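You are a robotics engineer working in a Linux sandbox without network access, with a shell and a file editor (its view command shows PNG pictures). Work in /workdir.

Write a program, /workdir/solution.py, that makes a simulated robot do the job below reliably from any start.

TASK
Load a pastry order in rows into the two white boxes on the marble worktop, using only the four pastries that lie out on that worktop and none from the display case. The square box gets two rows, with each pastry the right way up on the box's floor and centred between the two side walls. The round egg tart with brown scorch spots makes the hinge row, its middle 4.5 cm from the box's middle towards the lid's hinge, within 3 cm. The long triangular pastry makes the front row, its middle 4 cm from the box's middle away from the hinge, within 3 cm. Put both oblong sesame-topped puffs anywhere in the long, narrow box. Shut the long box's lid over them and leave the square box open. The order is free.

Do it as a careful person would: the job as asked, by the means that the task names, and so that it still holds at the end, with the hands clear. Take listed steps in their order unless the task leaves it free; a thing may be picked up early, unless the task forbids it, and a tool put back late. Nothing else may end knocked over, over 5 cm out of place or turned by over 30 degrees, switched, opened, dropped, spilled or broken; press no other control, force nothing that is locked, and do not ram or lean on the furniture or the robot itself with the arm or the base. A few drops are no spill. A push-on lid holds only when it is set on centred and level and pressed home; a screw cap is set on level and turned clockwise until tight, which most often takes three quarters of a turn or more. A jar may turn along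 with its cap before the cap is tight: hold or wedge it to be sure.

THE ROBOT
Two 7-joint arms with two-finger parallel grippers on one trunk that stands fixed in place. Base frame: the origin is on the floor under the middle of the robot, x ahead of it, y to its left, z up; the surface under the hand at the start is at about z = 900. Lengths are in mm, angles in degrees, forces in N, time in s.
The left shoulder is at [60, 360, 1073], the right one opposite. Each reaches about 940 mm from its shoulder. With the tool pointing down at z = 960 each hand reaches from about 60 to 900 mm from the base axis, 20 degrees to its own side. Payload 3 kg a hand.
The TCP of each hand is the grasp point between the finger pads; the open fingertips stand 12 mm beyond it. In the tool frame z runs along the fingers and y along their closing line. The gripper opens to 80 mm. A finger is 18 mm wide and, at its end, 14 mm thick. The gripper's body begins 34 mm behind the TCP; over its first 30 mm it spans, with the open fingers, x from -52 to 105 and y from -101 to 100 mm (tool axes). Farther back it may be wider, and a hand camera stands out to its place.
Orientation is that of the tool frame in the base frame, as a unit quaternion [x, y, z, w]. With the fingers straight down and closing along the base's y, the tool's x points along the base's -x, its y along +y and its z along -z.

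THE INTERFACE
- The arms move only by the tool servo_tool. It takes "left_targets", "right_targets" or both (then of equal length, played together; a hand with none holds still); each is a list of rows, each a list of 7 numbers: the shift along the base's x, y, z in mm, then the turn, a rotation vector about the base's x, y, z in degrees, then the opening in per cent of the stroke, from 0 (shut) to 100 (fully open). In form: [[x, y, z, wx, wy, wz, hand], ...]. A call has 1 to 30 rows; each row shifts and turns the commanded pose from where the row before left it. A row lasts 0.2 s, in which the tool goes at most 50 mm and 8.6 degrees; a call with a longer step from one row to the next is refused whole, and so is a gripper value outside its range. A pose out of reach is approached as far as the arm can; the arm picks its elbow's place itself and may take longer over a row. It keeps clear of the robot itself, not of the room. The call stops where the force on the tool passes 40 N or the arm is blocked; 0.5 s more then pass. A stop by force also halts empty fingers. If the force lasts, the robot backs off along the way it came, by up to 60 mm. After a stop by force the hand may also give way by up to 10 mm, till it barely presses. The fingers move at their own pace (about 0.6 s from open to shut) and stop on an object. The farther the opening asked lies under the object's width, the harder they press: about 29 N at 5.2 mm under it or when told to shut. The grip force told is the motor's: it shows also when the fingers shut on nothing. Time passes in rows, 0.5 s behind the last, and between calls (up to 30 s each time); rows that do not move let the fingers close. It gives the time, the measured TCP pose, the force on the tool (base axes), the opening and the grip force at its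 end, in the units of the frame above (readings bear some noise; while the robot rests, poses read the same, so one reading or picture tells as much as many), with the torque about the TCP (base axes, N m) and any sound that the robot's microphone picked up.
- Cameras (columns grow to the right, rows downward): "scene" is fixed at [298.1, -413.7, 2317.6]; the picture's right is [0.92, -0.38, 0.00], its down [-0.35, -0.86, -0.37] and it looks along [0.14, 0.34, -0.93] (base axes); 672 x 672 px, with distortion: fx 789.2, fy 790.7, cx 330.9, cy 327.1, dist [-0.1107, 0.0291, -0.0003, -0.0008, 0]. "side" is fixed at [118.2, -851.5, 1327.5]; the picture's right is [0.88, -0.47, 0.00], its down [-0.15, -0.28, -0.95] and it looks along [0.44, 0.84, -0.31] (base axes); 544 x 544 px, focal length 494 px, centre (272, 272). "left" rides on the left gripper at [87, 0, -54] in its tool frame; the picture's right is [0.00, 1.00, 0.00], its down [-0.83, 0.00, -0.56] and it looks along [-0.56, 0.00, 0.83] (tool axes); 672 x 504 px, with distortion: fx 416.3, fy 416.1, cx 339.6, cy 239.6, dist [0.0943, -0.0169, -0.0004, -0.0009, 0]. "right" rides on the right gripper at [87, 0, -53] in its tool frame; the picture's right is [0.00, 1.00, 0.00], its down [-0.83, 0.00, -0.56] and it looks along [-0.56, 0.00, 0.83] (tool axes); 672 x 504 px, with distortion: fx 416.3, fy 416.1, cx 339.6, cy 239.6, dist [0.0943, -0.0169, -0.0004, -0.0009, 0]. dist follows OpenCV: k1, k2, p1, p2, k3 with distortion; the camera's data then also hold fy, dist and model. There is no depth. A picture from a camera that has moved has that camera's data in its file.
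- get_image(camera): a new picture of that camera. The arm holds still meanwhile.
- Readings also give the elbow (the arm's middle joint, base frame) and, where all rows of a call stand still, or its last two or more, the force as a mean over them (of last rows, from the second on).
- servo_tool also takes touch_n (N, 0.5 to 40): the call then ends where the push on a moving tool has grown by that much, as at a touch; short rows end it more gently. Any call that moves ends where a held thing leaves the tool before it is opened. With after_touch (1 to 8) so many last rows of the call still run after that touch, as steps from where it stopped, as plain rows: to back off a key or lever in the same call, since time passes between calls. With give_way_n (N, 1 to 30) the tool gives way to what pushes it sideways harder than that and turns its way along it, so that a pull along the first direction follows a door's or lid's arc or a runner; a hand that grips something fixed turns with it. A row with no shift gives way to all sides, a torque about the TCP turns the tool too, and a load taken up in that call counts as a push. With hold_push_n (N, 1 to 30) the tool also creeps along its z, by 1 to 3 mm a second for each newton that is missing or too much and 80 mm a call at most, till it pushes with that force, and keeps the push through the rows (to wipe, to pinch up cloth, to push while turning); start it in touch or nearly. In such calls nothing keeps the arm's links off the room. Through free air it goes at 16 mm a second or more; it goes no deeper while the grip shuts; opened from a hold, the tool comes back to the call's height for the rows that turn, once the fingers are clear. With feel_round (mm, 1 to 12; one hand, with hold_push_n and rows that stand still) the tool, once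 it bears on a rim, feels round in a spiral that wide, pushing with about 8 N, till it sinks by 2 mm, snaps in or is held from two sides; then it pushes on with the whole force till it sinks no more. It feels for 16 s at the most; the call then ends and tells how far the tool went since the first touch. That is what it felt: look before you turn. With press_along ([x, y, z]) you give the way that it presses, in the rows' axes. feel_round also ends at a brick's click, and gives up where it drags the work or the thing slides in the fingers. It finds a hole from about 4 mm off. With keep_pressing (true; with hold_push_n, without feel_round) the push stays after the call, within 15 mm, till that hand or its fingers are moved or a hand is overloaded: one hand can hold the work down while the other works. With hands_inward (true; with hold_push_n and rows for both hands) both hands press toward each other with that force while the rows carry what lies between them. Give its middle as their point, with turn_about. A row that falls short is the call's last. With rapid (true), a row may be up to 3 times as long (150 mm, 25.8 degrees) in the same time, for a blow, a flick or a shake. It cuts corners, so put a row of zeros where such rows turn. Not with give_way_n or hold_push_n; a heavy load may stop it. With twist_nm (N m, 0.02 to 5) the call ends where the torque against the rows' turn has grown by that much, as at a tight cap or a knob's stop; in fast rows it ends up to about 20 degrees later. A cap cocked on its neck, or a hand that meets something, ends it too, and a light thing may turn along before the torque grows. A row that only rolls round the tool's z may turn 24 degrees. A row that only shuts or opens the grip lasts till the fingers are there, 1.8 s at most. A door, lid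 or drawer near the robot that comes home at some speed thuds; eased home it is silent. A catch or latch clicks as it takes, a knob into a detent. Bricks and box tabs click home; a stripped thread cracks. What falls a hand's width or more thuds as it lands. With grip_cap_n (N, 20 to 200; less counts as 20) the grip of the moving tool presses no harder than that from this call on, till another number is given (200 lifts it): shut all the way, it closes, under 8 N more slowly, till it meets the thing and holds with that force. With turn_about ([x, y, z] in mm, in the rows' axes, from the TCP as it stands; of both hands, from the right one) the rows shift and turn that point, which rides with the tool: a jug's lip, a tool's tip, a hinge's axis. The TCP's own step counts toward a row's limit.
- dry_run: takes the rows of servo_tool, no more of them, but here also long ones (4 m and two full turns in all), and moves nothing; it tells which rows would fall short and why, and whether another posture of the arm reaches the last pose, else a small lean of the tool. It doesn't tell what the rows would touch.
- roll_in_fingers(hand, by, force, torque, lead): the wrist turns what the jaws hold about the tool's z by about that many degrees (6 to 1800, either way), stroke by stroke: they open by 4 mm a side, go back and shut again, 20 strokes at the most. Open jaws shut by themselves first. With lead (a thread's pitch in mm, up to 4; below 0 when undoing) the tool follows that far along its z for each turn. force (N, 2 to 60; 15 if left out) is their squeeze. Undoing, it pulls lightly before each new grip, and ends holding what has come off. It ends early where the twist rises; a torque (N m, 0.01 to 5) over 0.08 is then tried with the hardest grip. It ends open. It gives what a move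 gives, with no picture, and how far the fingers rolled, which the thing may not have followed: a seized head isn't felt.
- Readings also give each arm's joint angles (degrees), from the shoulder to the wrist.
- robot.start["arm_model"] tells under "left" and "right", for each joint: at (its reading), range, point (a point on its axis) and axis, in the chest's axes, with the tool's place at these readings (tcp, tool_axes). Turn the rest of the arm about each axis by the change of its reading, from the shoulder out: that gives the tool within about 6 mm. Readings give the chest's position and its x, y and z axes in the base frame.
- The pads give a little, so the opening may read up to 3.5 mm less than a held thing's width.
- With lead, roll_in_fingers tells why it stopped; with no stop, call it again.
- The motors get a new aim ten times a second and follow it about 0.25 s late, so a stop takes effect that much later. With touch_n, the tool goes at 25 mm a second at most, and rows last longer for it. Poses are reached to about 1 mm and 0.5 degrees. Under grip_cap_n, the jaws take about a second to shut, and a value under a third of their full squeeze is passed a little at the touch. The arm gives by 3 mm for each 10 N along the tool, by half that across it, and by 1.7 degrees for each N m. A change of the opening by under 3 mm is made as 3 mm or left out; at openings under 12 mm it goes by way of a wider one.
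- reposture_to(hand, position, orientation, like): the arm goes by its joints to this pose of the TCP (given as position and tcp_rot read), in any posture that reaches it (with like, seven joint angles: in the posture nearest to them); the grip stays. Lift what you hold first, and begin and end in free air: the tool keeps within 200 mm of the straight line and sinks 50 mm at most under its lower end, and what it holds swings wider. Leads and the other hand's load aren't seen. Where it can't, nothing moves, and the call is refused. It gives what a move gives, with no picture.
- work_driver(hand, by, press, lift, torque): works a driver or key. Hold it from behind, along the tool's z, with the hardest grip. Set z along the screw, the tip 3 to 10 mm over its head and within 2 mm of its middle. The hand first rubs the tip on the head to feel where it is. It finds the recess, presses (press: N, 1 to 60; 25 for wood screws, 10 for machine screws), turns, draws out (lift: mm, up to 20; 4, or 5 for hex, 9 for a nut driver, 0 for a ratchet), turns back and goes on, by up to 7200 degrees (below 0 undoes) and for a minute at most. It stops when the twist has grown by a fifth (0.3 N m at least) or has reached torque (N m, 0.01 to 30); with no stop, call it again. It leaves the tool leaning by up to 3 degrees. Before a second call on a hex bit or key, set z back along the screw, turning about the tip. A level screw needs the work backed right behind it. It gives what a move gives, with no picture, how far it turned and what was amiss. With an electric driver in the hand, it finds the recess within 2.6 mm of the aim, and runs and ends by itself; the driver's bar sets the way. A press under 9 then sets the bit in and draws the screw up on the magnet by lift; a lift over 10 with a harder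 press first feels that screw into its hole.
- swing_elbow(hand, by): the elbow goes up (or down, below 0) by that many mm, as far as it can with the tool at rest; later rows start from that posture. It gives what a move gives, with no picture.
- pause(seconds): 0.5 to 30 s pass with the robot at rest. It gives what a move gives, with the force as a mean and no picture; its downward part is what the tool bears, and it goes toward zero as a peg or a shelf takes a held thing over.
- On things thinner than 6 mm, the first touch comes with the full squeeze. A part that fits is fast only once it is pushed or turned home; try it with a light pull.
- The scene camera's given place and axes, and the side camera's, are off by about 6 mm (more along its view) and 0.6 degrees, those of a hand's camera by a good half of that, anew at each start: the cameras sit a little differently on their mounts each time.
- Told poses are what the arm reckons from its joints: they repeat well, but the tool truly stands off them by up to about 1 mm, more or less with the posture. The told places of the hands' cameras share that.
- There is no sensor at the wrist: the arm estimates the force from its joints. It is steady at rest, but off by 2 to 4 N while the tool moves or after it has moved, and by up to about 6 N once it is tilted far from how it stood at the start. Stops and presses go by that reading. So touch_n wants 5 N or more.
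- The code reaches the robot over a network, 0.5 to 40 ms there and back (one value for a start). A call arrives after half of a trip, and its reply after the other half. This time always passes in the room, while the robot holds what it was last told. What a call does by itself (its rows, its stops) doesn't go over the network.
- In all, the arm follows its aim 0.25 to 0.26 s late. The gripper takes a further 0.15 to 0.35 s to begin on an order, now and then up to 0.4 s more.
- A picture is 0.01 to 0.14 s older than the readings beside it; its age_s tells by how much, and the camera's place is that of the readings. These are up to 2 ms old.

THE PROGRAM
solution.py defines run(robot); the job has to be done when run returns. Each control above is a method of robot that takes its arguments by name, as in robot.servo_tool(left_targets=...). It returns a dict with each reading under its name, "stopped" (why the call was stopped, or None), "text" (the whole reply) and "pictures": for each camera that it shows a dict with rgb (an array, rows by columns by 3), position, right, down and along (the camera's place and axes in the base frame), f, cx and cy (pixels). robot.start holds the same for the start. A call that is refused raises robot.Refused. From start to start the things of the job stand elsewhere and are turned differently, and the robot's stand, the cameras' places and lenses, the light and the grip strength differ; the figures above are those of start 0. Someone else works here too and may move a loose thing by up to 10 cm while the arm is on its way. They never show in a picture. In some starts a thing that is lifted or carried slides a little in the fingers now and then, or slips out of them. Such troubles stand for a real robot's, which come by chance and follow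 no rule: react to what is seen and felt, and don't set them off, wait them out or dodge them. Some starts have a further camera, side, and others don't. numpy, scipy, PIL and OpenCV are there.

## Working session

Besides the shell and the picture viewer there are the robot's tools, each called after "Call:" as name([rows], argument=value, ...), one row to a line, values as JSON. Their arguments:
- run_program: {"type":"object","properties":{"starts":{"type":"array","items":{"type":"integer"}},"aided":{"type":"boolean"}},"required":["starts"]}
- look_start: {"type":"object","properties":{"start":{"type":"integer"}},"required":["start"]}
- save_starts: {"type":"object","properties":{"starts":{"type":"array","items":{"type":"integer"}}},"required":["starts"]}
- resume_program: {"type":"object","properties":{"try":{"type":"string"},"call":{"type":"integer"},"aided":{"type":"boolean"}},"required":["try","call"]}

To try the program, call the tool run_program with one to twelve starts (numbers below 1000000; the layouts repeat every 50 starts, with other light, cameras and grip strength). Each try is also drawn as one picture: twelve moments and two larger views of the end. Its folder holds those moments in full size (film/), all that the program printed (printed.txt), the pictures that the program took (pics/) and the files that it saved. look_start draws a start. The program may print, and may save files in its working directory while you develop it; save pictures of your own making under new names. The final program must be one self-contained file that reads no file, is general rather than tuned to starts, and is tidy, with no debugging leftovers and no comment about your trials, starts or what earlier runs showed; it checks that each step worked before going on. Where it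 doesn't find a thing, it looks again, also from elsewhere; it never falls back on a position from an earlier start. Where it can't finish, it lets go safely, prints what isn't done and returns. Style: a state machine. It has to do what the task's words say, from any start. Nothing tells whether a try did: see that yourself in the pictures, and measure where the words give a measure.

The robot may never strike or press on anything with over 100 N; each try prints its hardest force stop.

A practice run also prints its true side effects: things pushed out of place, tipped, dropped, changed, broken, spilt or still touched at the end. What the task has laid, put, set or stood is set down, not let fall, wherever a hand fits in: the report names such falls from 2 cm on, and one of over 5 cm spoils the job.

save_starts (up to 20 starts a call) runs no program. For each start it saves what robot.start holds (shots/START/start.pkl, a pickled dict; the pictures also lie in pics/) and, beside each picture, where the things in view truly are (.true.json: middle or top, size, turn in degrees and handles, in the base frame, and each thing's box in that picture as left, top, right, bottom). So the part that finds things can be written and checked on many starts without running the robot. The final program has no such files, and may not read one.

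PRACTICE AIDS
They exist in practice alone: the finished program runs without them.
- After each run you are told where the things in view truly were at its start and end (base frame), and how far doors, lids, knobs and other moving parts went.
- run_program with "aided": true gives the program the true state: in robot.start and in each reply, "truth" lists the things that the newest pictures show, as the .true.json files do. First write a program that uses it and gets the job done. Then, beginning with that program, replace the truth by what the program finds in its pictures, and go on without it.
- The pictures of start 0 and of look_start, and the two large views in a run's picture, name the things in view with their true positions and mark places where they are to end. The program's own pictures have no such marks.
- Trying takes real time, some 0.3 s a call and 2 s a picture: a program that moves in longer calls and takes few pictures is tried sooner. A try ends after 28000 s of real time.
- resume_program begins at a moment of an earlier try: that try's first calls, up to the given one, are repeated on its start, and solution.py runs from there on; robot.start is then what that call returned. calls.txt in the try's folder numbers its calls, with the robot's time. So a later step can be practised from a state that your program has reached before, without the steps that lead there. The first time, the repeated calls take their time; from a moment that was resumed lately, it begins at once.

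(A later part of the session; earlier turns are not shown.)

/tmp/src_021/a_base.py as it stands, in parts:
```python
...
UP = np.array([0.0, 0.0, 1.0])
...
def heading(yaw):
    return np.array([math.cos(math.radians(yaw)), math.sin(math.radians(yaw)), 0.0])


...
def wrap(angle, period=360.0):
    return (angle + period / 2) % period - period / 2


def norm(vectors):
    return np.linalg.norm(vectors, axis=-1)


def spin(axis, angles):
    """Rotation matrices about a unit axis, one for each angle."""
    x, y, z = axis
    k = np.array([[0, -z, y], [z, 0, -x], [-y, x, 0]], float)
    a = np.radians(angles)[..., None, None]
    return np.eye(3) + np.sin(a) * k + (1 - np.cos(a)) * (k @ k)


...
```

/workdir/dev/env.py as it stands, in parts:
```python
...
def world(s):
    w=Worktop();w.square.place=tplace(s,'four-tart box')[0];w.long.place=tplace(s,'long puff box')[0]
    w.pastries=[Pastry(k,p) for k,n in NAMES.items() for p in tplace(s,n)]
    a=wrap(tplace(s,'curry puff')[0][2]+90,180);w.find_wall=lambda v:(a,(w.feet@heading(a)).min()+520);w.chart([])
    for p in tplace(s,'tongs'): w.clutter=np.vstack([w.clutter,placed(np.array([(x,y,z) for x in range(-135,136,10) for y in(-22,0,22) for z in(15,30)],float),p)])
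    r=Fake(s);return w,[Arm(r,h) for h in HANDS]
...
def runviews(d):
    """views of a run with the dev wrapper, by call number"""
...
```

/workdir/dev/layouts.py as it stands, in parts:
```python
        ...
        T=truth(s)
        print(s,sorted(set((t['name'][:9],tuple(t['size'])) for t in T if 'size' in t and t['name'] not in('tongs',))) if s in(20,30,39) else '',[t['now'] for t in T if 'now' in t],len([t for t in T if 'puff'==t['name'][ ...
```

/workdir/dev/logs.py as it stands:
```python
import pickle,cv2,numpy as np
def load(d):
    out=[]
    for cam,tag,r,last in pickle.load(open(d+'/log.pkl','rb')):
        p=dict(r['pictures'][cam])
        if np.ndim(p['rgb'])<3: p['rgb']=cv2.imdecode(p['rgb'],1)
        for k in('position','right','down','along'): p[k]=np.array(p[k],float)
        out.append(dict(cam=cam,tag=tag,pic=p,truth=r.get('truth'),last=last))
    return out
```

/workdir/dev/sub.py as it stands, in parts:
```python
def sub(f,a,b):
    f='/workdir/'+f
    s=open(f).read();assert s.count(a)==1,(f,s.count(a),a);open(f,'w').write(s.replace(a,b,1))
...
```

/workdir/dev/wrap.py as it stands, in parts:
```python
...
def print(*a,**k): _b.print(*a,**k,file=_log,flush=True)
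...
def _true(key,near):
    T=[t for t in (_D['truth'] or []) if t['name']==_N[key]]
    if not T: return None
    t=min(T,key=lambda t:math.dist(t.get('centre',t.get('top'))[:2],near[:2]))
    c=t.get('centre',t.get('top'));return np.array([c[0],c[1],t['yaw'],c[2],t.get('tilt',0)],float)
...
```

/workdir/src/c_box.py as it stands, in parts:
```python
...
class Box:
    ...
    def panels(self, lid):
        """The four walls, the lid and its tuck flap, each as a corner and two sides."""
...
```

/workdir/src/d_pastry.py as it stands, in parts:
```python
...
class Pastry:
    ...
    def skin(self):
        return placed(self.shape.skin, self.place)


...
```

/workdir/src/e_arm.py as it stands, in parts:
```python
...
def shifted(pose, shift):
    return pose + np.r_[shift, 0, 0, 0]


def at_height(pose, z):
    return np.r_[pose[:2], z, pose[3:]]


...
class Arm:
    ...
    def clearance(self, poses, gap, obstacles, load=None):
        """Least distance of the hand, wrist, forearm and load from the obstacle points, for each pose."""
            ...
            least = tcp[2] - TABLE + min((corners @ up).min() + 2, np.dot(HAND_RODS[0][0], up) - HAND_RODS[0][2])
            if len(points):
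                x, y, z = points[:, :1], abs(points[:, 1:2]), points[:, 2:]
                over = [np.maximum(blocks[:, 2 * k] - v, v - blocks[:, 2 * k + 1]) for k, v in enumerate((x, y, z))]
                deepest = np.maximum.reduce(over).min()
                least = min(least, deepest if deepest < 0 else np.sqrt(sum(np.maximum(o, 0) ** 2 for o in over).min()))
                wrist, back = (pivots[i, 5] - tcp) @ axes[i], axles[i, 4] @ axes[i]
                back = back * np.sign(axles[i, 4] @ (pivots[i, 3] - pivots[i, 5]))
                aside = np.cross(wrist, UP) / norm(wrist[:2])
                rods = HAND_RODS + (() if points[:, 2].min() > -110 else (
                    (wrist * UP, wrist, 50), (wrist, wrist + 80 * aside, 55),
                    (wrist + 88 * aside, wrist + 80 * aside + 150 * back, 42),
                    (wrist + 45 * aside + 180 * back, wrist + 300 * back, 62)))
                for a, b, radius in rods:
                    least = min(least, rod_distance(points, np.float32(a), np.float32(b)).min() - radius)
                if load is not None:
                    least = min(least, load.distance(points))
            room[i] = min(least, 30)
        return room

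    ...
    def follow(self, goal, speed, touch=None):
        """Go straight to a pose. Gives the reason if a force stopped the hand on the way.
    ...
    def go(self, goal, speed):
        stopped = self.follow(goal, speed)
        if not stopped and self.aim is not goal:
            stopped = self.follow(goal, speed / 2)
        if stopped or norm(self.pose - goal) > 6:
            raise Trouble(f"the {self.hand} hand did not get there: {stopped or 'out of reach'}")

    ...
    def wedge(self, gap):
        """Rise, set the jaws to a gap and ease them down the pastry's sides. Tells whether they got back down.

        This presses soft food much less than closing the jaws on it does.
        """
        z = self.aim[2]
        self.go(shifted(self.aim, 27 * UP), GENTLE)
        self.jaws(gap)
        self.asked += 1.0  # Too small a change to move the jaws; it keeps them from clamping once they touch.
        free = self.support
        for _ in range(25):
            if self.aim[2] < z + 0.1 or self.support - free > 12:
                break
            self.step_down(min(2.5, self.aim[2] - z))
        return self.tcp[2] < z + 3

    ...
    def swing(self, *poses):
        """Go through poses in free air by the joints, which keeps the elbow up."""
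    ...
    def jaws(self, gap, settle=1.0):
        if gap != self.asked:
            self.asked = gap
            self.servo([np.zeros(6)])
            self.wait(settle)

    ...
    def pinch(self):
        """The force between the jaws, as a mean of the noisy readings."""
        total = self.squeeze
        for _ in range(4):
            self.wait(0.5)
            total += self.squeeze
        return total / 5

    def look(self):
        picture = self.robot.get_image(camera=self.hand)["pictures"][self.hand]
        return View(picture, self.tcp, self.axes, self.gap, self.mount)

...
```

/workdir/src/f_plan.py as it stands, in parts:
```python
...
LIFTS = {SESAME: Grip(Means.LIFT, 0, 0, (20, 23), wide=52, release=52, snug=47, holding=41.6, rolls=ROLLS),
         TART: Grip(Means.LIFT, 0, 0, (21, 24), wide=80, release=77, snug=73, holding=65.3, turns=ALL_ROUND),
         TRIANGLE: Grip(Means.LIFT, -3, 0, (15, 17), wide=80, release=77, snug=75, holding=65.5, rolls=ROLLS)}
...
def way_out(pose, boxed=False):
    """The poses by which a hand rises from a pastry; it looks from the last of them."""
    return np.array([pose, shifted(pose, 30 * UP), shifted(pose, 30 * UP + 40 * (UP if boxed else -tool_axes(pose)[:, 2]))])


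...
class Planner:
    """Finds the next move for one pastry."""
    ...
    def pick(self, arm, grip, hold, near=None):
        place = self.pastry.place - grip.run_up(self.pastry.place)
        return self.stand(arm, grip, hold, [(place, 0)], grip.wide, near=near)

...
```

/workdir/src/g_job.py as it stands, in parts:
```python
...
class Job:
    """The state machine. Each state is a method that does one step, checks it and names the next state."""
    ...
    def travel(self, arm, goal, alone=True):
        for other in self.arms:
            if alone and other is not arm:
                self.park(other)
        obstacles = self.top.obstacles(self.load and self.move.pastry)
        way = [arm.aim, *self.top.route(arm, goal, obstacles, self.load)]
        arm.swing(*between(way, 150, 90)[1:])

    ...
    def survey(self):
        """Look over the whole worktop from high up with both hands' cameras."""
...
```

```bash
cd /workdir && cat dev/wrap.py; cat dev/g4.py; cat dev/env.py; cat dev/rep.py; cat dev/lg; cat dev/plans.py; cat dev/sub.py; cat dev/see.py
```

```text
# ================= dev wrapper
import builtins as _b,pickle as _pk,time as _t,traceback as _tb,sys as _sys
np.set_printoptions(precision=1,suppress=True,linewidth=200)
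_log=open('out.txt','w')
def print(*a,**k): _b.print(*a,**k,file=_log,flush=True)
_D=dict(state='',views=[],truth=None,job=None,t=0)
_N={SESAME:'sesame pork puff',TART:'portuguese egg tart',TRIANGLE:'curry puff','square box':'four-tart box','long box':'long puff box'}
def _true(key,near):
    T=[t for t in (_D['truth'] or []) if t['name']==_N[key]]
    if not T: return None
    t=min(T,key=lambda t:math.dist(t.get('centre',t.get('top'))[:2],near[:2]))
    c=t.get('centre',t.get('top'));return np.array([c[0],c[1],t['yaw'],c[2],t.get('tilt',0)],float)
def _err(key,place):
    t=_true(key,place)
    if t is None: return '?'
    e=place-t[:3];e[2]=0 if key is TART else wrap(e[2],180 if key is SESAME else 360);return f'err {e} z {t[3]:.0f} tilt {t[4]:.0f}'
def _patch(cls,name):
    old=getattr(cls,name)
    def deco(f):
        setattr(cls,name,lambda self,*a,**k:f(old,self,*a,**k))
    return deco
@_patch(Arm,'look')
def _(old,self):
    r=self.robot.get_image(camera=self.hand);p=r['pictures'][self.hand];_D['truth']=r.get('truth')
    q={k:v for k,v in p.items() if k!='rgb'}
    _D['views'].append(dict(n=_D['n'],hand=self.hand,pic=q,tcp=self.tcp,axes=self.axes,gap=self.gap,mount=self.mount,truth=_D['truth'],tag=_D['state']))
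    return View(p,self.tcp,self.axes,self.gap,self.mount)
@_patch(Arm,'note')
def _(old,self,reply):
    old(self,reply);self.reply=reply;_D['t']=reply['time_s']
    if reply.get('stopped'): print('    STOP',reply['stopped'][:90])
    if 'ound:' in reply.get('text','') or 'thud' in reply.get('text',''): print('    SOUND',[l for l in reply['text'].split('\n') if 'ound' in l or 'thud' in l])
@_patch(Arm,'follow')
def _(old,self,goal,*a,**k):
    r=old(self,goal,*a,**k);e=self.pose-goal
    print(f"    >{_D['n']} {self.hand[0]} {np.round(goal).astype(int).tolist()} off {norm(e[:3]):.1f} {norm(e[3:]):.1f} el {norm(self.chain(self.solve(self.pose[None])[0])[2][0,3]-self.reply[self.hand+'_elbow']):.0f} F {np.array(self.reply[self.hand+'_ft_force'])} gap {self.gap} sq {self.squeeze}")
    if EXTRA_LOOKS and _D['state'] in EXTRA_LOOKS and _D['truth'] is not None and a[0]<60:
        self.look();print('      truth',[(t['name'][:6],t.get('centre'),t.get('yaw',t.get('now')),t.get('tilt')) for t in _D['truth'] if 'centre' in t and math.dist(t['centre'][:2],self.tcp[:2])<110])
    return r
@_patch(Arm,'swing')
def _(old,self,*poses):
    t=_D['t'];old(self,*poses);e=self.pose-poses[-1]
    if _D['state'] not in('survey','measure'): print(f"    ~{_D['n']} {self.hand[0]} {np.round(poses[-1]).astype(int).tolist()} n {len(poses)} top {max(p[2] for p in poses):.0f} off {norm(e[:3]):.1f} {norm(e[3:]):.1f} {_D['t']-t:.0f}s gap {self.gap} sq {self.squeeze}")
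@_patch(Job,'survey')
def _(old,self):
    if not QUICK or self.top.pastries: return old(self)
    T=self.robot.start['truth'];_D['truth']=T
    for b in self.top.boxes: b.place=_true(b.name,[0,0])[:3]
    for arm in self.arms:
        V=arm.pan([arm.lookout(a) for a in(-15,15,45)]);arm.mount[0]=camera_shift(V);arm.mount[1]=camera_turn(V)
    self.top.pastries=[Pastry(k,np.array([*t['centre'][:2],t['yaw']],float)) for k in(SESAME,TART,TRIANGLE) for t in T if t['name']==_N[k]]
    w=self.top;a=wrap(w.pastries[-1].place[2]+90,180);w.find_wall=lambda v:(a,(w.feet@heading(a)).min()+560);w.chart([]);del w.find_wall;return State.CHOOSE
@_patch(Job,'sight')
def _(old,self,pastry,view,*a,**k):
    r=old(self,pastry,view,*a,**k)
    rt=max([s.rate(pastry.shape,np.r_[pastry.place[:2],TABLE][None],spin(UP,pastry.place[2])[None])[0] for s in silhouettes(view,self.top.boxes) if len(s.rays)]+[0])
    print(f"  sight #{_D['n']}",pastry.shape.name[:3],r,f'{rt:.2f}',pastry.place,_err(pastry.shape,pastry.place))
    t=_true(pastry.shape,pastry.place)
    if USE_TRUTH and t is not None and math.dist(t[:2],pastry.place[:2])<40:
        pastry.place=np.r_[t[:2],pastry.place[2]+(0 if pastry.shape is TART else wrap(t[2]-pastry.place[2],pastry.shape.symmetry))];r=True
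    return r
@_patch(Load,'track')
def _(old,self,view,*a,**k):
    r=old(self,view,*a,**k);c=view.tcp+view.axes@(self.origin+self.axes@(self.shape.size[2]/2*UP));A=view.axes@self.axes
    print(f"  track #{_D['n']}",r,f"{_D['climb']:.2f} z {c[2]:.0f} tilt {np.degrees(np.arccos(min(1,A[2,2]))):.0f}",_err(self.shape,np.r_[c[:2],bearing(A[:,0])]))
    return r
@_patch(Job,'measure_box')
def _(old,self,box,*a,**k):
    b=box.place.copy();r=old(self,box,*a,**k)
    print(f"  box #{_D['n']}",box.name,f"{_D['climb']:.2f}",box.place,'lid',box.lid,'changed',box.place-b,_err(box.name,box.place),[t['now'] for t in _D['truth'] or [] if t['name']==_N[box.name]+' lid']);return r
_climb=climb
def climb(*a):
    r=_climb(*a);_D['climb']=r[1];_D['best']=r[0];return r
@_patch(Job,'confirm_box')
def _(old,self,box,view):
    b=box.place.copy();r=old(self,box,view);print(f"  in_place #{_D['n']}",r,f"{_D['climb']:.2f}",_D['best']-b,_err(box.name,box.place));return r
@_patch(Box,'lid_angle')
def _(old,self,views):
    r=old(self,views);print(f"  lid #{_D['n']}",r,[t['now'] for t in _D['truth'] or [] if t['name']==_N[self.name]+' lid'],_err(self.name,self.place));return r
@_patch(Arm,'wedge')
def _(old,self,z):
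    r=old(self,z);print(f"    sink #{_D['n']}",r,self.tcp[2],self.gap,self.squeeze);return r
@_patch(Arm,'pinch')
def _(old,self):
    r=old(self);print(f"  pinch {r:.2f} gap",self.gap);return r
def _state(name):
    @_patch(Job,name)
    def _(old,self):
        _D['state']=name;t0=_t.process_time();print(name.upper(),f"call {_D['n']} t={_D['t']:.0f}")
        r=old(self)
        if name=='choose' and r is State.APPROACH:
            m=self.move;print('  move',m.pastry.shape.name,'boxed' if m.boxed else m.grip.means.name,m.pick.arm.hand,m.pick.hold,f'cost {m.pick.cost:.1f} {m.put.cost:.1f}',m.pastry.place,'->',m.put.place,f'cpu {_t.process_time()-t0:.0f}')
        if name in('survey','measure'): print('  found',[(p.shape.name[:3],p.place.round().tolist()) for p in self.top.pastries],[b.place for b in self.top.boxes],len(self.top.clutter),[(a.mount[0],np.degrees(a.mount[1])) for a in self.arms],f'cpu {_t.process_time()-t0:.0f}')
        return r
for _s in State:
    if hasattr(Job,_s.name.lower()): _state(_s.name.lower())
class _Count:
    def __init__(s,r): s._r=r;s.start=r.start;s.Refused=r.Refused;_D['n']=0
    def __getattr__(s,n):
        def f(**k):
            _D['n']+=1
            try: return getattr(s._r,n)(**k)
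            except s.Refused: _D['n']-=REFUSED_UNCOUNTED;raise
        return f
REFUSED_UNCOUNTED=0
_run=run
def run(robot):
    try: _run(_Count(robot))
    except Exception: print(_tb.format_exc());_b.print('EXCEPTION')
    finally:
        print('END calls',_D['n'],'t',_D['t'],'cpu',_t.process_time());_pk.dump(_D['views'],open('views.pkl','wb'))
QUICK=True
def _run(robot):
    job=Job(robot);job.survey();top=job.top
    global print
    loud=print;print=lambda *a,**k:None
    def T(arm,p):
        arm.look();return _true(p.shape,p.place)
    try:
      for p in top.pastries[2:]:
        arm=job.arms[0];g=GRIPS[p.shape];first=True;hold=(0,0)
        for mode,gap,z,x in MODES[p.shape]:
            if first:
                pose=Planner(top,job.arms,p).pick(arm,g,hold).pose;turn=pose[3]-p.place[2]
                job.travel(arm,way_out(pose)[2])
            for _ in range(1+first):
                t=T(arm,p);p.place=np.r_[t[:2],p.place[2]+wrap(t[2]-p.place[2],360)*(p.shape is not TART)]
                pose=shifted(g.pose(p.place,z,turn,hold),heading(p.place[2]+turn*(p.shape is TART))*(x-g.x))
                if mode=='w': arm.asked=gap
                arm.follow(at_height(pose,953),60)
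            first=False
            if t[4]>20: loud('tipped');break
            o=[]
            if mode=='w':
                arm.follow(at_height(pose,945 if p.shape is TART else 938),20);arm.wait(0.5);arm.asked+=1.0;o=[arm.gap];f0=arm.support;n=round((arm.aim[2]-pose[2])/2.5);F=[]
                for _ in range(n):
                    arm.servo([[0,0,(pose[2]-arm.aim[2])/n,0,0,0]]);F.append(f'{arm.support-f0:.0f}/{arm.squeeze:.0f}')
                    if arm.support-f0>12: break
                o+=F;arm.aim=arm.pose
            else:
                arm.follow(pose,60);arm.jaws(gap,2.0)
            o.append(f'| {arm.gap} {arm.pinch():.1f}');t0=t;t=T(arm,p);o.append(f'dx {(t-t0)[:2]@heading(p.place[2])[:2]:.0f} z{t[3]-900:.0f} tilt {t[4]:.0f} |')
            arm.follow(shifted(arm.aim,16*UP),50)
            d=np.r_[heading(pose[3])*20,0,0,0];arm.servo([d,-d,-d,d]);arm.aim=arm.pose;o.append(f'{arm.pinch():.1f}')
            t=T(arm,p)
            loud(p.shape.name[:3],mode,gap,z,x,':',*o,f"dz {t[3]-916-p.shape.size[2]/2:.0f} tilt {t[4]:.0f}")
            arm.follow(at_height(pose,pose[2]+2),40);arm.jaws(80,0.5);arm.follow(at_height(pose,953),100)
        arm.go(way_out(pose)[2],90)
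    finally: print=loud
MODES={TART:[('w',67,21,0),('w',66,21,0),('w',65,21,0),('w',64,21,0),('w',65,19,0),('w',65,24,0),('w',65,21,3),('c',66,21,0),('c',66,19,0),('w',66,21,0)],
TRIANGLE:[('w',66,16,x) for x in(-12,-8,-4,0,4)]+[('w',64,16,-3),('w',68,16,-3),('w',66,14,-3),('w',66,19,-3),('c',66,16,-3),('c',66,14,-3),('w',66,16,-3)]}
import sys,glob,time;sys.path.insert(0,'/workdir/dev')
for f in sorted(glob.glob('/workdir/src/*.py')): exec(compile(open(f).read(),f,'exec'))
from logs import load;from layouts import start,truth;from mont import mont
np.set_printoptions(precision=2,suppress=True,linewidth=170)
cv2.setNumThreads(1)
def mkview(l,mount):
    h=l['cam'];la=l['last']
    v=View(l['pic'],np.array(la[h+'_position']),Rotation.from_quat(la[h+'_tcp_rot']).as_matrix(),la[h+'_finger_gap'],mount);v.tag=l['tag'];v.hand=h;v.truth=l['truth'];return v
def views(d,cal=True):
    M={h:np.zeros(3) for h in HANDS}
    V=[mkview(l,M[l['cam']]) for l in load(d) if l['cam'] in HANDS]
    for h in HANDS:
        W=[v for v in V if v.hand==h and v.gap>78][:3]
        if W and cal: M[h][:]=calibrate(W)[0]
    return V
def tplace(s,name): return [np.array(t['centre'][:2]+[t['yaw']]) for t in truth(s) if t['name']==name]
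DIRS={int(d.split('start')[1]):d for d in sorted(glob.glob('/workdir/data/01[23]*'))}
def show(v,gamma=0.8): return np.ascontiguousarray((255*(v.rgb[:,:,::-1]/255)**gamma).astype(np.uint8))
NAMES={SESAME:'sesame pork puff',TART:'portuguese egg tart',TRIANGLE:'curry puff'}
class Fake:
    def __init__(s,n): s.start=start(n)
def world(s):
    w=Worktop();w.square.place=tplace(s,'four-tart box')[0];w.long.place=tplace(s,'long puff box')[0]
    w.pastries=[Pastry(k,p) for k,n in NAMES.items() for p in tplace(s,n)]
    a=wrap(tplace(s,'curry puff')[0][2]+90,180);w.find_wall=lambda v:(a,(w.feet@heading(a)).min()+520);w.chart([])
    for p in tplace(s,'tongs'): w.clutter=np.vstack([w.clutter,placed(np.array([(x,y,z) for x in range(-135,136,10) for y in(-22,0,22) for z in(15,30)],float),p)])
    r=Fake(s);return w,[Arm(r,h) for h in HANDS]
import pickle
def runviews(d):
    """views of a run with the dev wrapper, by call number"""
    d=d if '/' in d else '/workdir/runs/'+d
    L=pickle.load(open(d+'/views.pkl','rb'));F=sorted((f for f in glob.glob(d+'/pics/*.png') if '/000_' not in f),key=lambda f:int(f.split('/')[-1].split('_')[0]))
    out={}
    if len(F)!=len(L): print('pics',len(F),'views',len(L))
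    for l,f in zip(L,F):
        out[l['n']]=Lazy(l,f)
    return out
class Lazy:
    def __init__(s,l,f): s.l=l;s.f=f;s.tag=l['tag'];s.truth=l['truth'];s.tcp=l['tcp'];s.n=l['n']
    def __call__(s):
        l=s.l;v=View(dict(l['pic'],rgb=np.ascontiguousarray(cv2.imread(s.f)[:,:,::-1])),l['tcp'],l['axes'],l['gap'],l['mount'] if l['mount'].ndim>1 else np.array([l['mount'],0*UP]));v.truth=l['truth'];v.tag=l['tag'];v.hand=l['hand'];v.n=l['n'];return v
def overlay(v):
    im=show(v);cv2.drawContours(im,outlines(v.baked),-1,(0,255,0),1);cv2.drawContours(im,cv2.findContours(v.free,cv2.RETR_LIST,1)[0],-1,(255,0,0),1);return im
"""short report of runs: python dev/rep.py 020"""
import sys,glob,re
for d in sorted(glob.glob(f'/workdir/runs/{sys.argv[1]}*'),key=lambda d:int(d.split('start')[1])):
    L=open(d+'/out.txt').read().split('\n');o=[]
    for l in L:
        w=l.split()
        if not w: continue
        if w[0] in('SURVEY','PUT_BACK','RECOVER','SHUT','CHECK'): o.append(w[0]+'@'+w[2])
        elif w[0]=='move': m=re.search(r'move (...).*? (boxed|LIFT|PUSH|DRAG) (.)\w+ (\(.*?\)) cost (\S+) (\S+)',l);o.append(f"{m[1]}{'' if m[2]=='boxed' else m[2]}:{m[3]}{m[4].replace(' ','')}c{float(m[5])+float(m[6]):.0f}")
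        elif w[0] in('sight','track','in_place','sink') and w[2]=='False': o.append('!'+w[0]+w[1])
        elif w[0]=='lid': o.append('lid'+w[2]+w[3])
        elif w[0]=='STOP' and 'left the' not in l and 'held' not in l: o.append('stop')
        elif w[0]=='SOUND': o.append('thud')
        elif w[0].endswith(':') or w[0] in('Not','Traceback'): o.append('<'+l[:110]+'>')
        elif w[0]=='END': o.append(f't{float(w[4]):.0f} cpu{float(w[6]):.0f}')
    print(d.split('/')[-1],' '.join(o))
#!/bin/sh
# dev/lg RUN from to : log lines between call numbers
python3 - "$@" <<'P'
import sys,re
d,a,b=sys.argv[1],int(sys.argv[2]),int(sys.argv[3]);n=0
for l in open(f'/workdir/runs/{d}/out.txt'):
    m=re.search(r'(?:call |[#>~])(\d+)',l)
    if m: n=int(m[1])
    if a<=n<=b and not(len(sys.argv)>4 and l.startswith('    ')): print(re.sub(' +',' ',l.rstrip())[:170])
P
exec(open('dev/env.py').read())
def desc(w,t):
    ob=w.obstacles(t.pastry);r=[t.pick.arm.clearance(q.pose[None],g,ob)[0] for q,g in((t.pick,t.grip.wide),(t.put,t.grip.release))]
    k='' if t.boxed else ' '+t.grip.means.name
    if k: k+=str((t.put.place-t.pastry.place).round().astype(int).tolist())
    return f"{t.pastry.shape.name[:3]}{k} {t.pick.arm.hand[0]} {t.pick.hold} c{t.pick.cost+t.put.cost:.0f} ({r[0]:.0f},{r[1]:.0f})".replace(', ',',')
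for s in map(int,sys.argv[1:]):
    w,arms=world(s);o=[];t0=time.time()
    for p in sorted(w.pastries,key=lambda p:[SESAME,TRIANGLE,TART].index(p.shape)):
        if p.shape is TRIANGLE: w.long.lid=0
        for _ in range(2):
            P=Planner(w,arms,p);t=P.direct() or P.staging()
            if t is None: o.append(p.shape.name[:3]+f' NONE puts={len(P.puts)}');p.place=(P.targets or [(p.place,0)])[0][0];break
            o.append(desc(w,t));p.place=t.put.place
            if t.boxed: break
        if p.shape is TRIANGLE:
            t=Planner(w,arms,p).nudge(w.square.at(0,-43));o.append('nudge '+(str(t.pick.hold) if t else 'NONE'));p.place=np.r_[w.square.at(0,-43)[:2],p.place[2]]
    print(s,' | '.join(o),round(time.time()-t0),flush=True)
def sub(f,a,b):
    f='/workdir/'+f
    s=open(f).read();assert s.count(a)==1,(f,s.count(a),a);open(f,'w').write(s.replace(a,b,1))
def cut(f,a,b,new):
    s=open('/workdir/'+f).read();i=s.index(a);j=s.index(b,i);open('/workdir/'+f,'w').write(s[:i]+new+s[j:])
"""python dev/see.py RUN n n-1 ...   (n-k: k-th view before the one at or before call n)"""
exec(open('/workdir/dev/env.py').read())
ims=[];lab=[]
for a in sys.argv[1:]:
    if 'start' in a: V=runviews(a);K=list(V);continue
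    n,*k=map(int,a.split('-'));n=K[max(i for i,m in enumerate(K) if m<=n)-sum(k)]
    ims.append(overlay(V[n]()));lab.append(str(n))
mont(ims,'/tmp/m.png',3 if len(ims) in(3,5,6) else 4,0.6 if len(ims) in(3,5,6) else 0.5,lab)
```

View /workdir/runs/026_start36/film/10_878s.png

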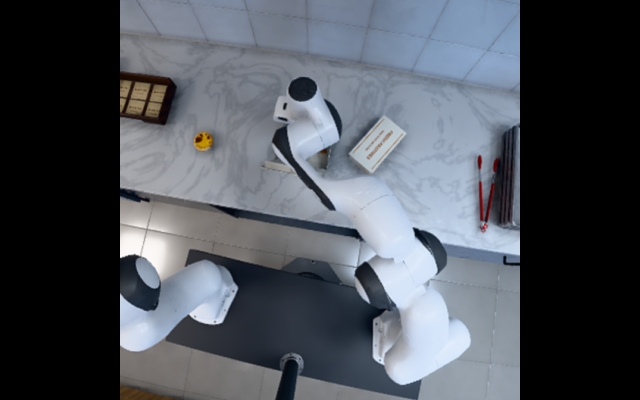

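```bash
cd /workdir && export OMP_NUM_THREADS=1 OPENBLAS_NUM_THREADS=1 && python - <<'P'
import cv2,numpy as np
ims=[cv2.imread(f'shots/{s}/pics/000_scene.png') for s in (0,7)]
cv2.imwrite('/tmp/m.png',np.hstack(ims))
P
grep -n -B6 -A3 "forearm" runs/026_start36/out.txt | cut -c1-170
```

```text
236-    ~581 r [607, 120, 996, 179, -5, 0] n 6 top 1299 off 0.6 0.2 10s gap 79.8 sq 0.0
237-  sight #584 tri True 0.61 [656.9 118.8 268.2] err [-0.1 -1.2 -0.8] z 922 tilt 0
238-    >585 r [604, 120, 956, 178, -5, 0] off 0.8 0.2 el 6 F [-0.2 -0.2 -0.5] gap 33.6 sq 0.2
239-  sight #586 tri True 0.58 [657.1 118.7 268.4] err [ 0.1 -1.3 -0.6] z 922 tilt 0
240-    >587 r [604, 120, 956, 178, -5, 0] off 0.5 0.1 el 6 F [-0.1 -0.3 -0.7] gap 33.6 sq 0.1
241-SLIDE call 587 t=838
242:    STOP stopped in row 4 (right hand): the arm was blocked (forearm on something outside); the com
243-    >588 r [604, 120, 926, 178, -5, 0] off 27.8 1.5 el 6 F [ 0.  -1.2 -1.4] gap 33.6 sq 0.0
244-RELEASE call 588 t=840
245-    >589 r [606, 125, 983, 178, -4, 1] off 2.1 0.2 el 7 F [-0.7 -0.9 -1.5] gap 33.6 sq 0.0
--
273-    ~615 r [596, 123, 996, 179, -5, 0] n 1 top 996 off 0.4 0.2 3s gap 79.8 sq 0.0
274-  sight #618 tri True 0.63 [646.2 121.3 268.4] err [ 0.2 -0.7 -0.6] z 922 tilt 0
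275-    >619 r [593, 123, 956, 178, -5, 0] off 0.6 0.5 el 5 F [-0.8  0.4  0.3] gap 33.6 sq 0.0
276-  sight #620 tri True 0.59 [646.4 121.1 268.3] err [ 0.4 -0.9 -0.7] z 922 tilt 0
277-    >621 r [593, 123, 956, 178, -5, 0] off 0.7 0.4 el 5 F [-0.5  0.3  0.2] gap 33.6 sq 0.0
278-SLIDE call 621 t=872
279:    STOP stopped in row 4 (right hand): the arm was blocked (forearm on something outside); the com
280-    >622 r [593, 123, 926, 178, -5, 0] off 28.3 1.2 el 6 F [-1.2 -1.2 -1.1] gap 33.6 sq 0.0
281-RELEASE call 622 t=874
282-    >623 r [595, 127, 984, 178, -4, 1] off 2.0 0.1 el 6 F [-1.  -0.6 -2.4] gap 33.6 sq 0.1
```

View /tmp/m.png

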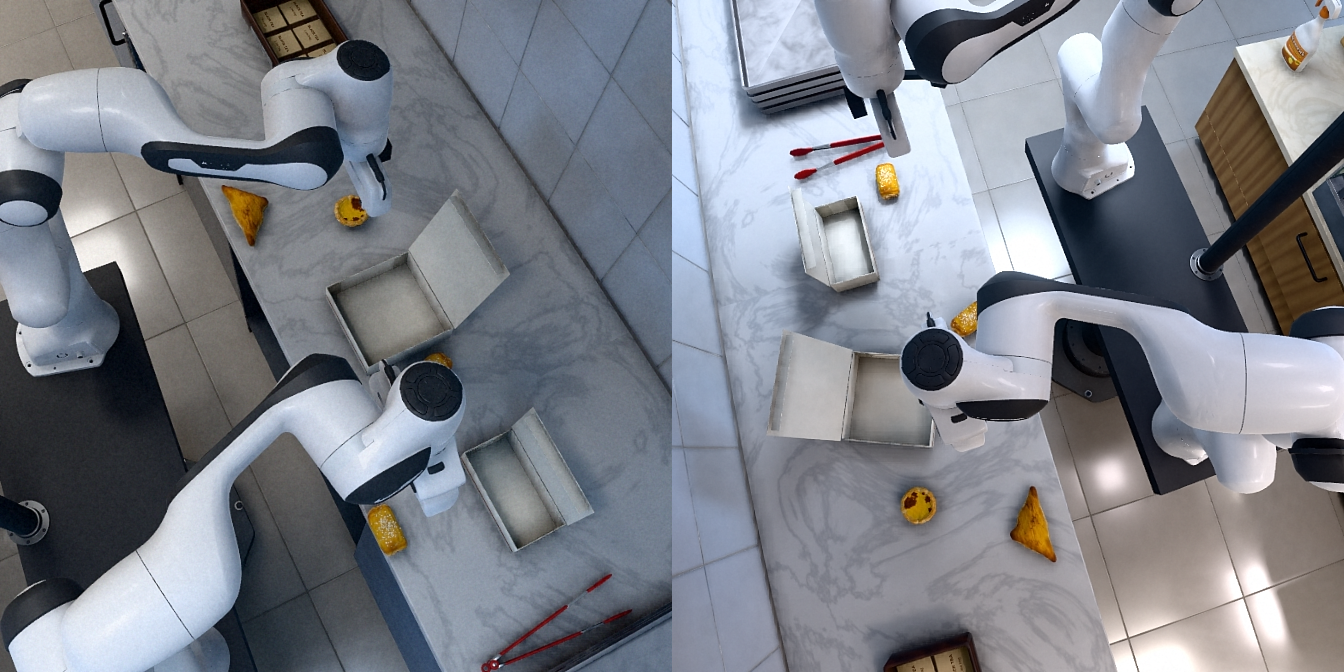

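```bash
cd /workdir && export OMP_NUM_THREADS=1 OPENBLAS_NUM_THREADS=1 && python - <<'P'
import sys;sys.path.insert(0,'dev')
from sub import *
sub('src/e_arm.py',"aside = np.cross(wrist, UP) / norm(wrist[:2])","aside = self.side * np.cross(wrist, UP) / norm(wrist[:2])")
exec(open('dev/env.py').read())
w,arms=world(36);w.pastries=[]
V=runviews('026_start36')
for n,pose in((586,(604,120,953,178,-5,0)),(620,(593,123,954,178,-5,0))):
    T=V[n].truth
    b=[t for t in T if t['name']=='four-tart box'][0];print(b.get('centre',b.get('top')),b['yaw'],[t['now'] for t in T if t['name']=='four-tart box lid'],w.square.place)
    w.square.place=np.r_[b.get('centre',b.get('top'))[:2],b['yaw']]
    ob=w.square.skin(w.square.panels(w.square.lid)[4:])
    print(arms[1].clearance(np.array([shifted(np.array(pose,float),z*UP) for z in(10,0,-10,-27)],float),34,ob))
P
```

```text
[637.0, 119.0, 901.0] 90.0 [115.0] [637. 119.  90.]
[  6.22  -3.49 -13.06 -28.58]
[627.0, 122.0, 901.0] 90.0 [115.0] [637. 119.  90.]
[  6.97  -2.78 -12.41 -28.15]
```

```bash
cd /workdir && export OMP_NUM_THREADS=1 OPENBLAS_NUM_THREADS=1 && python - <<'P'
import sys;sys.path.insert(0,'dev')
from sub import *
sub('src/e_arm.py',"""(wrist * UP, wrist, 50), (wrist, wrist + 80 * aside, 55),
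                    (wrist + 88 * aside, wrist + 80 * aside + 150 * back, 42),""","""(wrist * UP, wrist, 52), (wrist, wrist + 80 * aside, 59),
                    (wrist + 88 * aside, wrist + 80 * aside + 150 * back, 48),""")
sub('src/e_arm.py',"self.support - free > 12","self.support - free > 15")
P
cat > dev/g6.py <<'E'
QUICK=True
def _run(robot):
    job=Job(robot);job.survey();top=job.top
    global print
    loud=print;print=lambda *a,**k:None
    def T(arm,p):
        arm.look();return _true(p.shape,p.place)
    try:
        p=top.pastries[3];arm=job.arms[0];g=LIFTS[p.shape];first=True
        for gap,z,x,pitch in MODES:
            hold=(pitch,0)
            if first:
                pose=Planner(top,job.arms,p).pick(arm,g,hold).pose;turn=pose[3]-p.place[2]
                job.travel(arm,way_out(pose)[2])
            for _ in range(1+first):
                t=T(arm,p);p.place=np.r_[t[:2],p.place[2]+wrap(t[2]-p.place[2],360)]
                pose=shifted(g.pose(p.place,900+z,turn,hold),heading(p.place[2])*(x-g.x))
                arm.follow(at_height(pose,953),90)
            first=False
            if t[4]>20: loud('tipped');break
            arm.follow(pose,40);arm.jaws(75)
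            F=[];old=arm.step_down
            def sd(s): old(s);F.append(arm.support)
            arm.step_down=sd;ok=arm.wedge(gap);del arm.step_down
            o=[f'F {max(F)-F[0]:.0f}/{F[-1]-F[0]:.0f} z {arm.tcp[2]-900:.1f} gap {arm.gap} pinch {arm.pinch():.1f}']
            t=T(arm,p);d=np.r_[arm.tcp[:2]-t[:2],0]@spin(UP,t[2]);o.append(f'at {d[0]:.1f},{d[1]:.1f} yaw {wrap(t[2]-p.place[2]):.1f} tilt {t[4]:.0f} |')
            up=shifted(pose,45*UP);arm.follow(up,52);t=T(arm,p);o.append(f"dz {t[3]-945-18:.0f} tilt {t[4]:.0f} |")
            try:
                for d in((40,60,30,30,0,0),(-20,-10,10,-30,0,0),(0,0,0,0,0,0)):
                    for _ in range(3):
                        try: arm.swing(up+d);break
                        except Trouble: o.append('held')
            except Exception as e: o.append(str(e)[:50])
            t=T(arm,p)
            loud(gap,z,x,pitch,':',*o,f"dz {t[3]-945-18:.0f} tilt {t[4]:.0f} pinch {arm.pinch():.1f}")
            arm.follow(at_height(pose,pose[2]+3),30);arm.jaws(80,0.5);arm.follow(at_height(pose,960),100)
        arm.go(way_out(pose)[2],90)
    finally: print=loud
MODES=[(65.5,13.5,x,0) for x in(-3,0,3,6,-7)]+[(65.5,17,x,0) for x in(-3,0,3)]+[(64,13.5,x,0) for x in(-3,0,3)]+[(65.5,15,x,-20) for x in(-3,0,3)]
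E
dev/mk "$(cat dev/g6.py)"
```

```text
undefined {'trouble'} unused set() long []
built
```

Call:
run_program(starts=[11,7], aided=true)

```text
start 11: the program ran to its end; ended at 595 s after 602 calls; force stops 0; side effects: none; picture: runs/027_start11/film.png
truly, at the start (base frame, mm): portuguese egg tart middle [657.0, 243.0, 915.0], turned 12.0 degrees; four-tart box top [568.0, 18.0, 901.0], turned -97.0 degrees; curry puff middle [465.0, 323.0, 918.0], turned -97.0 degrees; sesame pork puff middle [410.0, -244.0, 919.0], turned 119.0 degrees; long puff box top [559.0, -384.0, 901.0], turned -97.0 degrees; sesame pork puff middle [352.0, -399.0, 919.0], turned 176.0 degrees; long puff box lid middle [616.0, -391.0, 1008.0], turned to 98.0 degrees (shut 0.0, open 115.0); four-tart box lid middle [698.0, 2.0, 1038.0], turned to 115.0 degrees (shut 0.0, open 115.0); four-tart box middle [568.0, 18.0, 925.0], turned -97.0 degrees; long puff box middle [559.0, -384.0, 926.0], turned -97.0 degrees; tongs middle [487.0, -603.0, 915.0], turned -7.0 degrees
truly, at the end (base frame, mm): portuguese egg tart middle [657.0, 243.0, 915.0], turned 12.0 degrees; four-tart box top [568.0, 18.0, 901.0], turned -97.0 degrees; curry puff middle [590.0, 313.0, 918.0], turned -82.0 degrees; sesame pork puff middle [410.0, -244.0, 919.0], turned 119.0 degrees; long puff box top [559.0, -384.0, 901.0], turned -97.0 degrees; sesame pork puff middle [352.0, -399.0, 919.0], turned 176.0 degrees; long puff box lid middle [616.0, -391.0, 1008.0], turned to 98.0 degrees (shut 0.0, open 115.0); four-tart box middle [568.0, 18.0, 925.0], turned -97.0 degrees; four-tart box lid middle [698.0, 2.0, 1038.0], turned to 115.0 degrees (shut 0.0, open 115.0);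 tea bag sachet middle [809.0, 605.0, 910.0], turned -95.0 degrees; tea bag sachet middle [744.0, 694.0, 910.0], turned -98.0 degrees; wooden tea box middle [781.0, 689.0, 930.0], turned -97.0 degrees; tea bag sachet middle [819.0, 685.0, 910.0], turned -96.0 degrees
truly, parts that move: long puff box lid turns from 0 (shut) to 115 (open) degrees: 98 at the start, 98 to 98 on the way, 98 at the end; four-tart box lid turns from 0 (shut) to 115 (open) degrees: 115 at the start, 115 to 115 on the way, 115 at the end

start 7: the program ran to its end; ended at 587 s after 609 calls; force stops 0; side effects: none; picture: runs/027_start7/film.png
truly, at the start (base frame, mm): portuguese egg tart middle [676.0, 324.0, 915.0], turned 170.0 degrees; four-tart box top [666.0, 105.0, 901.0], turned -113.0 degrees; curry puff middle [483.0, 436.0, 918.0], turned -92.0 degrees; sesame pork puff middle [462.0, -9.0, 919.0], turned -158.0 degrees; long puff box top [671.0, -258.0, 901.0], turned -92.0 degrees; sesame pork puff middle [546.0, -386.0, 919.0], turned 85.0 degrees; long puff box lid middle [729.0, -260.0, 1008.0], turned to 98.0 degrees (shut 0.0, open 115.0); four-tart box middle [666.0, 105.0, 925.0], turned -113.0 degrees; four-tart box lid middle [786.0, 55.0, 1038.0], turned to 115.0 degrees (shut 0.0, open 115.0); long puff box middle [671.0, -258.0, 926.0], turned -92.0 degrees; tongs middle [619.0, -482.0, 915.0], turned -2.0 degrees
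truly, at the end (base frame, mm): portuguese egg tart middle [676.0, 324.0, 915.0], turned 170.0 degrees; four-tart box top [666.0, 105.0, 901.0], turned -113.0 degrees; curry puff middle [502.0, 455.0, 918.0], turned -68.0 degrees; sesame pork puff middle [462.0, -9.0, 919.0], turned -158.0 degrees; long puff box top [671.0, -258.0, 901.0], turned -92.0 degrees; sesame pork puff middle [546.0, -386.0, 919.0], turned 85.0 degrees; long puff box lid middle [729.0, -260.0, 1008.0], turned to 98.0 degrees (shut 0.0, open 115.0); tea bag sachet middle [701.0, 641.0, 910.0], turned -92.0 degrees; tea bag sachet middle [776.0, 638.0, 910.0], turned -90.0 degrees; deep steel pan middle [616.0, 304.0, 713.0], turned -92.0 degrees; wooden tea box middle [741.0, 720.0, 930.0], turned -92.0 degrees; four-tart box middle [666.0, 105.0, 925.0], turned -113.0 degrees
truly, parts that move: long puff box lid turns from 0 (shut) to 115 (open) degrees: 98 at the start, 98 to 98 on the way, 98 at the end; four-tart box lid turns from 0 (shut) to 115 (open) degrees: 115 at the start, 115 to 115 on the way, 115 at the end
```

```bash
cd /workdir && for s in 11 7; do grep -v "^SURVEY\|found" runs/027_start$s/out.txt | cut -c1-170; done
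```

```text
65.5 13.5 -3 0 : F 9/6 z 15.6 gap 66.9 pinch 2.9 at -2.7,-4.1 yaw 1.0 tilt 0 | dz -1 tilt 0 | dz -1 tilt 0 pinch 3.0
65.5 13.5 0 0 : F 19/19 z 28.0 gap 66.1 pinch 1.3 at 0.4,-1.9 yaw 0.0 tilt 0 | dz -45 tilt 0 | dz -45 tilt 0 pinch 0.0
65.5 13.5 3 0 : F 8/5 z 14.5 gap 66.9 pinch 3.3 at 2.7,-3.6 yaw 1.0 tilt 0 | dz 0 tilt 0 | dz -3 tilt 3 pinch 3.0
65.5 13.5 6 0 : F 5/5 z 14.4 gap 66.1 pinch 0.5 at 13.5,-6.5 yaw 8.0 tilt 0 | dz -45 tilt 0 | dz -45 tilt 0 pinch 0.0
65.5 13.5 -7 0 : F 10/6 z 15.0 gap 66.9 pinch 3.6 at -6.9,-3.5 yaw 0.0 tilt 0 | dz -1 tilt 0 | dz 0 tilt 1 pinch 2.9
65.5 17 -3 0 : F 10/4 z 18.3 gap 66.9 pinch 3.3 at -3.2,-3.0 yaw 1.0 tilt 0 | dz 0 tilt 0 | dz -1 tilt 0 pinch 3.2
65.5 17 0 0 : F 9/8 z 21.7 gap 66.5 pinch 3.0 at 0.5,-3.0 yaw 1.0 tilt 0 | dz 0 tilt 0 | dz -2 tilt 0 pinch 3.4
65.5 17 3 0 : F 9/7 z 21.8 gap 66.9 pinch 3.2 at 3.2,-1.8 yaw 1.0 tilt 0 | dz -1 tilt 0 | dz -2 tilt 0 pinch 3.2
64 13.5 -3 0 : F 10/4 z 14.1 gap 61.6 pinch 6.3 at -3.6,-4.3 yaw 0.0 tilt 0 | dz 0 tilt 0 | dz 1 tilt 0 pinch 2.6
64 13.5 0 0 : F 7/3 z 15.0 gap 65.0 pinch 3.1 at -0.1,-3.6 yaw 0.0 tilt 0 | dz 0 tilt 0 | dz -1 tilt 0 pinch 2.8
64 13.5 3 0 : F 8/6 z 14.8 gap 64.6 pinch 2.6 at 3.2,-3.7 yaw 1.0 tilt 0 | dz -1 tilt 0 | dz -2 tilt 0 pinch 3.0
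65.5 15 -3 -20 : F 5/3 z 15.9 gap 66.9 pinch 2.1 at -4.8,-3.1 yaw -1.0 tilt 0 | dz 0 tilt 0 | dz -1 tilt 0 pinch 1.9
65.5 15 0 -20 : F 9/4 z 16.6 gap 66.1 pinch 1.9 at -1.4,-3.7 yaw -1.0 tilt 0 | dz -1 tilt 0 | dz -2 tilt 1 pinch 1.9
65.5 15 3 -20 : F 5/4 z 15.7 gap 66.1 pinch 0.6 at 8.9,-5.4 yaw 6.0 tilt 0 | dz -45 tilt 0 | dz -45 tilt 0 pinch 0.1
END calls 602 t 595.2 cpu 5.167893863
65.5 13.5 -3 0 : F 9/3 z 14.3 gap 66.7 pinch 2.5 at -2.9,-2.8 yaw 0.0 tilt 0 | dz 0 tilt 0 | dz 0 tilt 1 pinch 2.5
65.5 13.5 0 0 : F 8/1 z 14.2 gap 66.7 pinch 2.1 at -0.5,-2.7 yaw 0.0 tilt 0 | dz -1 tilt 0 | dz -1 tilt 0 pinch 2.7
65.5 13.5 3 0 : F 9/3 z 15.6 gap 66.7 pinch 2.5 at 2.6,-3.0 yaw 0.0 tilt 0 | dz 0 tilt 0 | dz -1 tilt 0 pinch 2.6
65.5 13.5 6 0 : F 5/2 z 14.9 gap 65.9 pinch 0.5 at 13.3,-5.0 yaw 6.0 tilt 0 | dz -45 tilt 0 | dz -45 tilt 0 pinch 0.0
65.5 13.5 -7 0 : F 10/4 z 14.4 gap 66.7 pinch 2.9 at -6.9,-3.4 yaw 0.0 tilt 0 | dz 0 tilt 0 | dz -1 tilt 0 pinch 2.5
65.5 17 -3 0 : F 8/6 z 20.0 gap 67.2 pinch 2.9 at -1.9,-2.1 yaw 1.0 tilt 0 | dz 0 tilt 0 | dz -2 tilt 0 pinch 2.1
65.5 17 0 0 : F 8/4 z 20.7 gap 66.4 pinch 2.5 at 0.4,-3.1 yaw 1.0 tilt 0 | dz -1 tilt 0 | dz -2 tilt 1 pinch 2.5
65.5 17 3 0 : F 8/4 z 18.6 gap 66.7 pinch 2.6 at 3.2,0.2 yaw 1.0 tilt 0 | dz -1 tilt 0 | dz -1 tilt 0 pinch 2.6
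64 13.5 -3 0 : F 7/2 z 14.6 gap 65.1 pinch 3.4 at -3.5,-3.3 yaw 0.0 tilt 0 | dz -1 tilt 0 | dz -1 tilt 0 pinch 3.1
64 13.5 0 0 : F 9/4 z 14.8 gap 65.1 pinch 3.5 at -0.8,3.4 yaw 1.0 tilt 0 | dz -1 tilt 1 | dz -1 tilt 1 pinch 3.1
64 13.5 3 0 : F 9/1 z 15.2 gap 65.1 pinch 3.5 at 3.7,-3.8 yaw 1.0 tilt 0 | dz -1 tilt 0 | dz -1 tilt 0 pinch 3.2
65.5 15 -3 -20 : F 6/1 z 16.8 gap 67.0 pinch 2.7 at -4.3,-3.9 yaw -2.0 tilt 0 | dz 0 tilt 0 | dz -1 tilt 0 pinch 2.2
65.5 15 0 -20 : F 9/1 z 16.1 gap 66.7 pinch 2.7 at -1.5,-3.2 yaw -1.0 tilt 0 | dz 0 tilt 0 | dz 0 tilt 1 pinch 2.6
65.5 15 3 -20 : F 6/2 z 15.6 gap 65.9 pinch 1.2 at 7.6,-5.3 yaw 6.0 tilt 0 | dz -45 tilt 0 | dz -45 tilt 0 pinch 0.1
END calls 609 t 587.3 cpu 5.192261829
```

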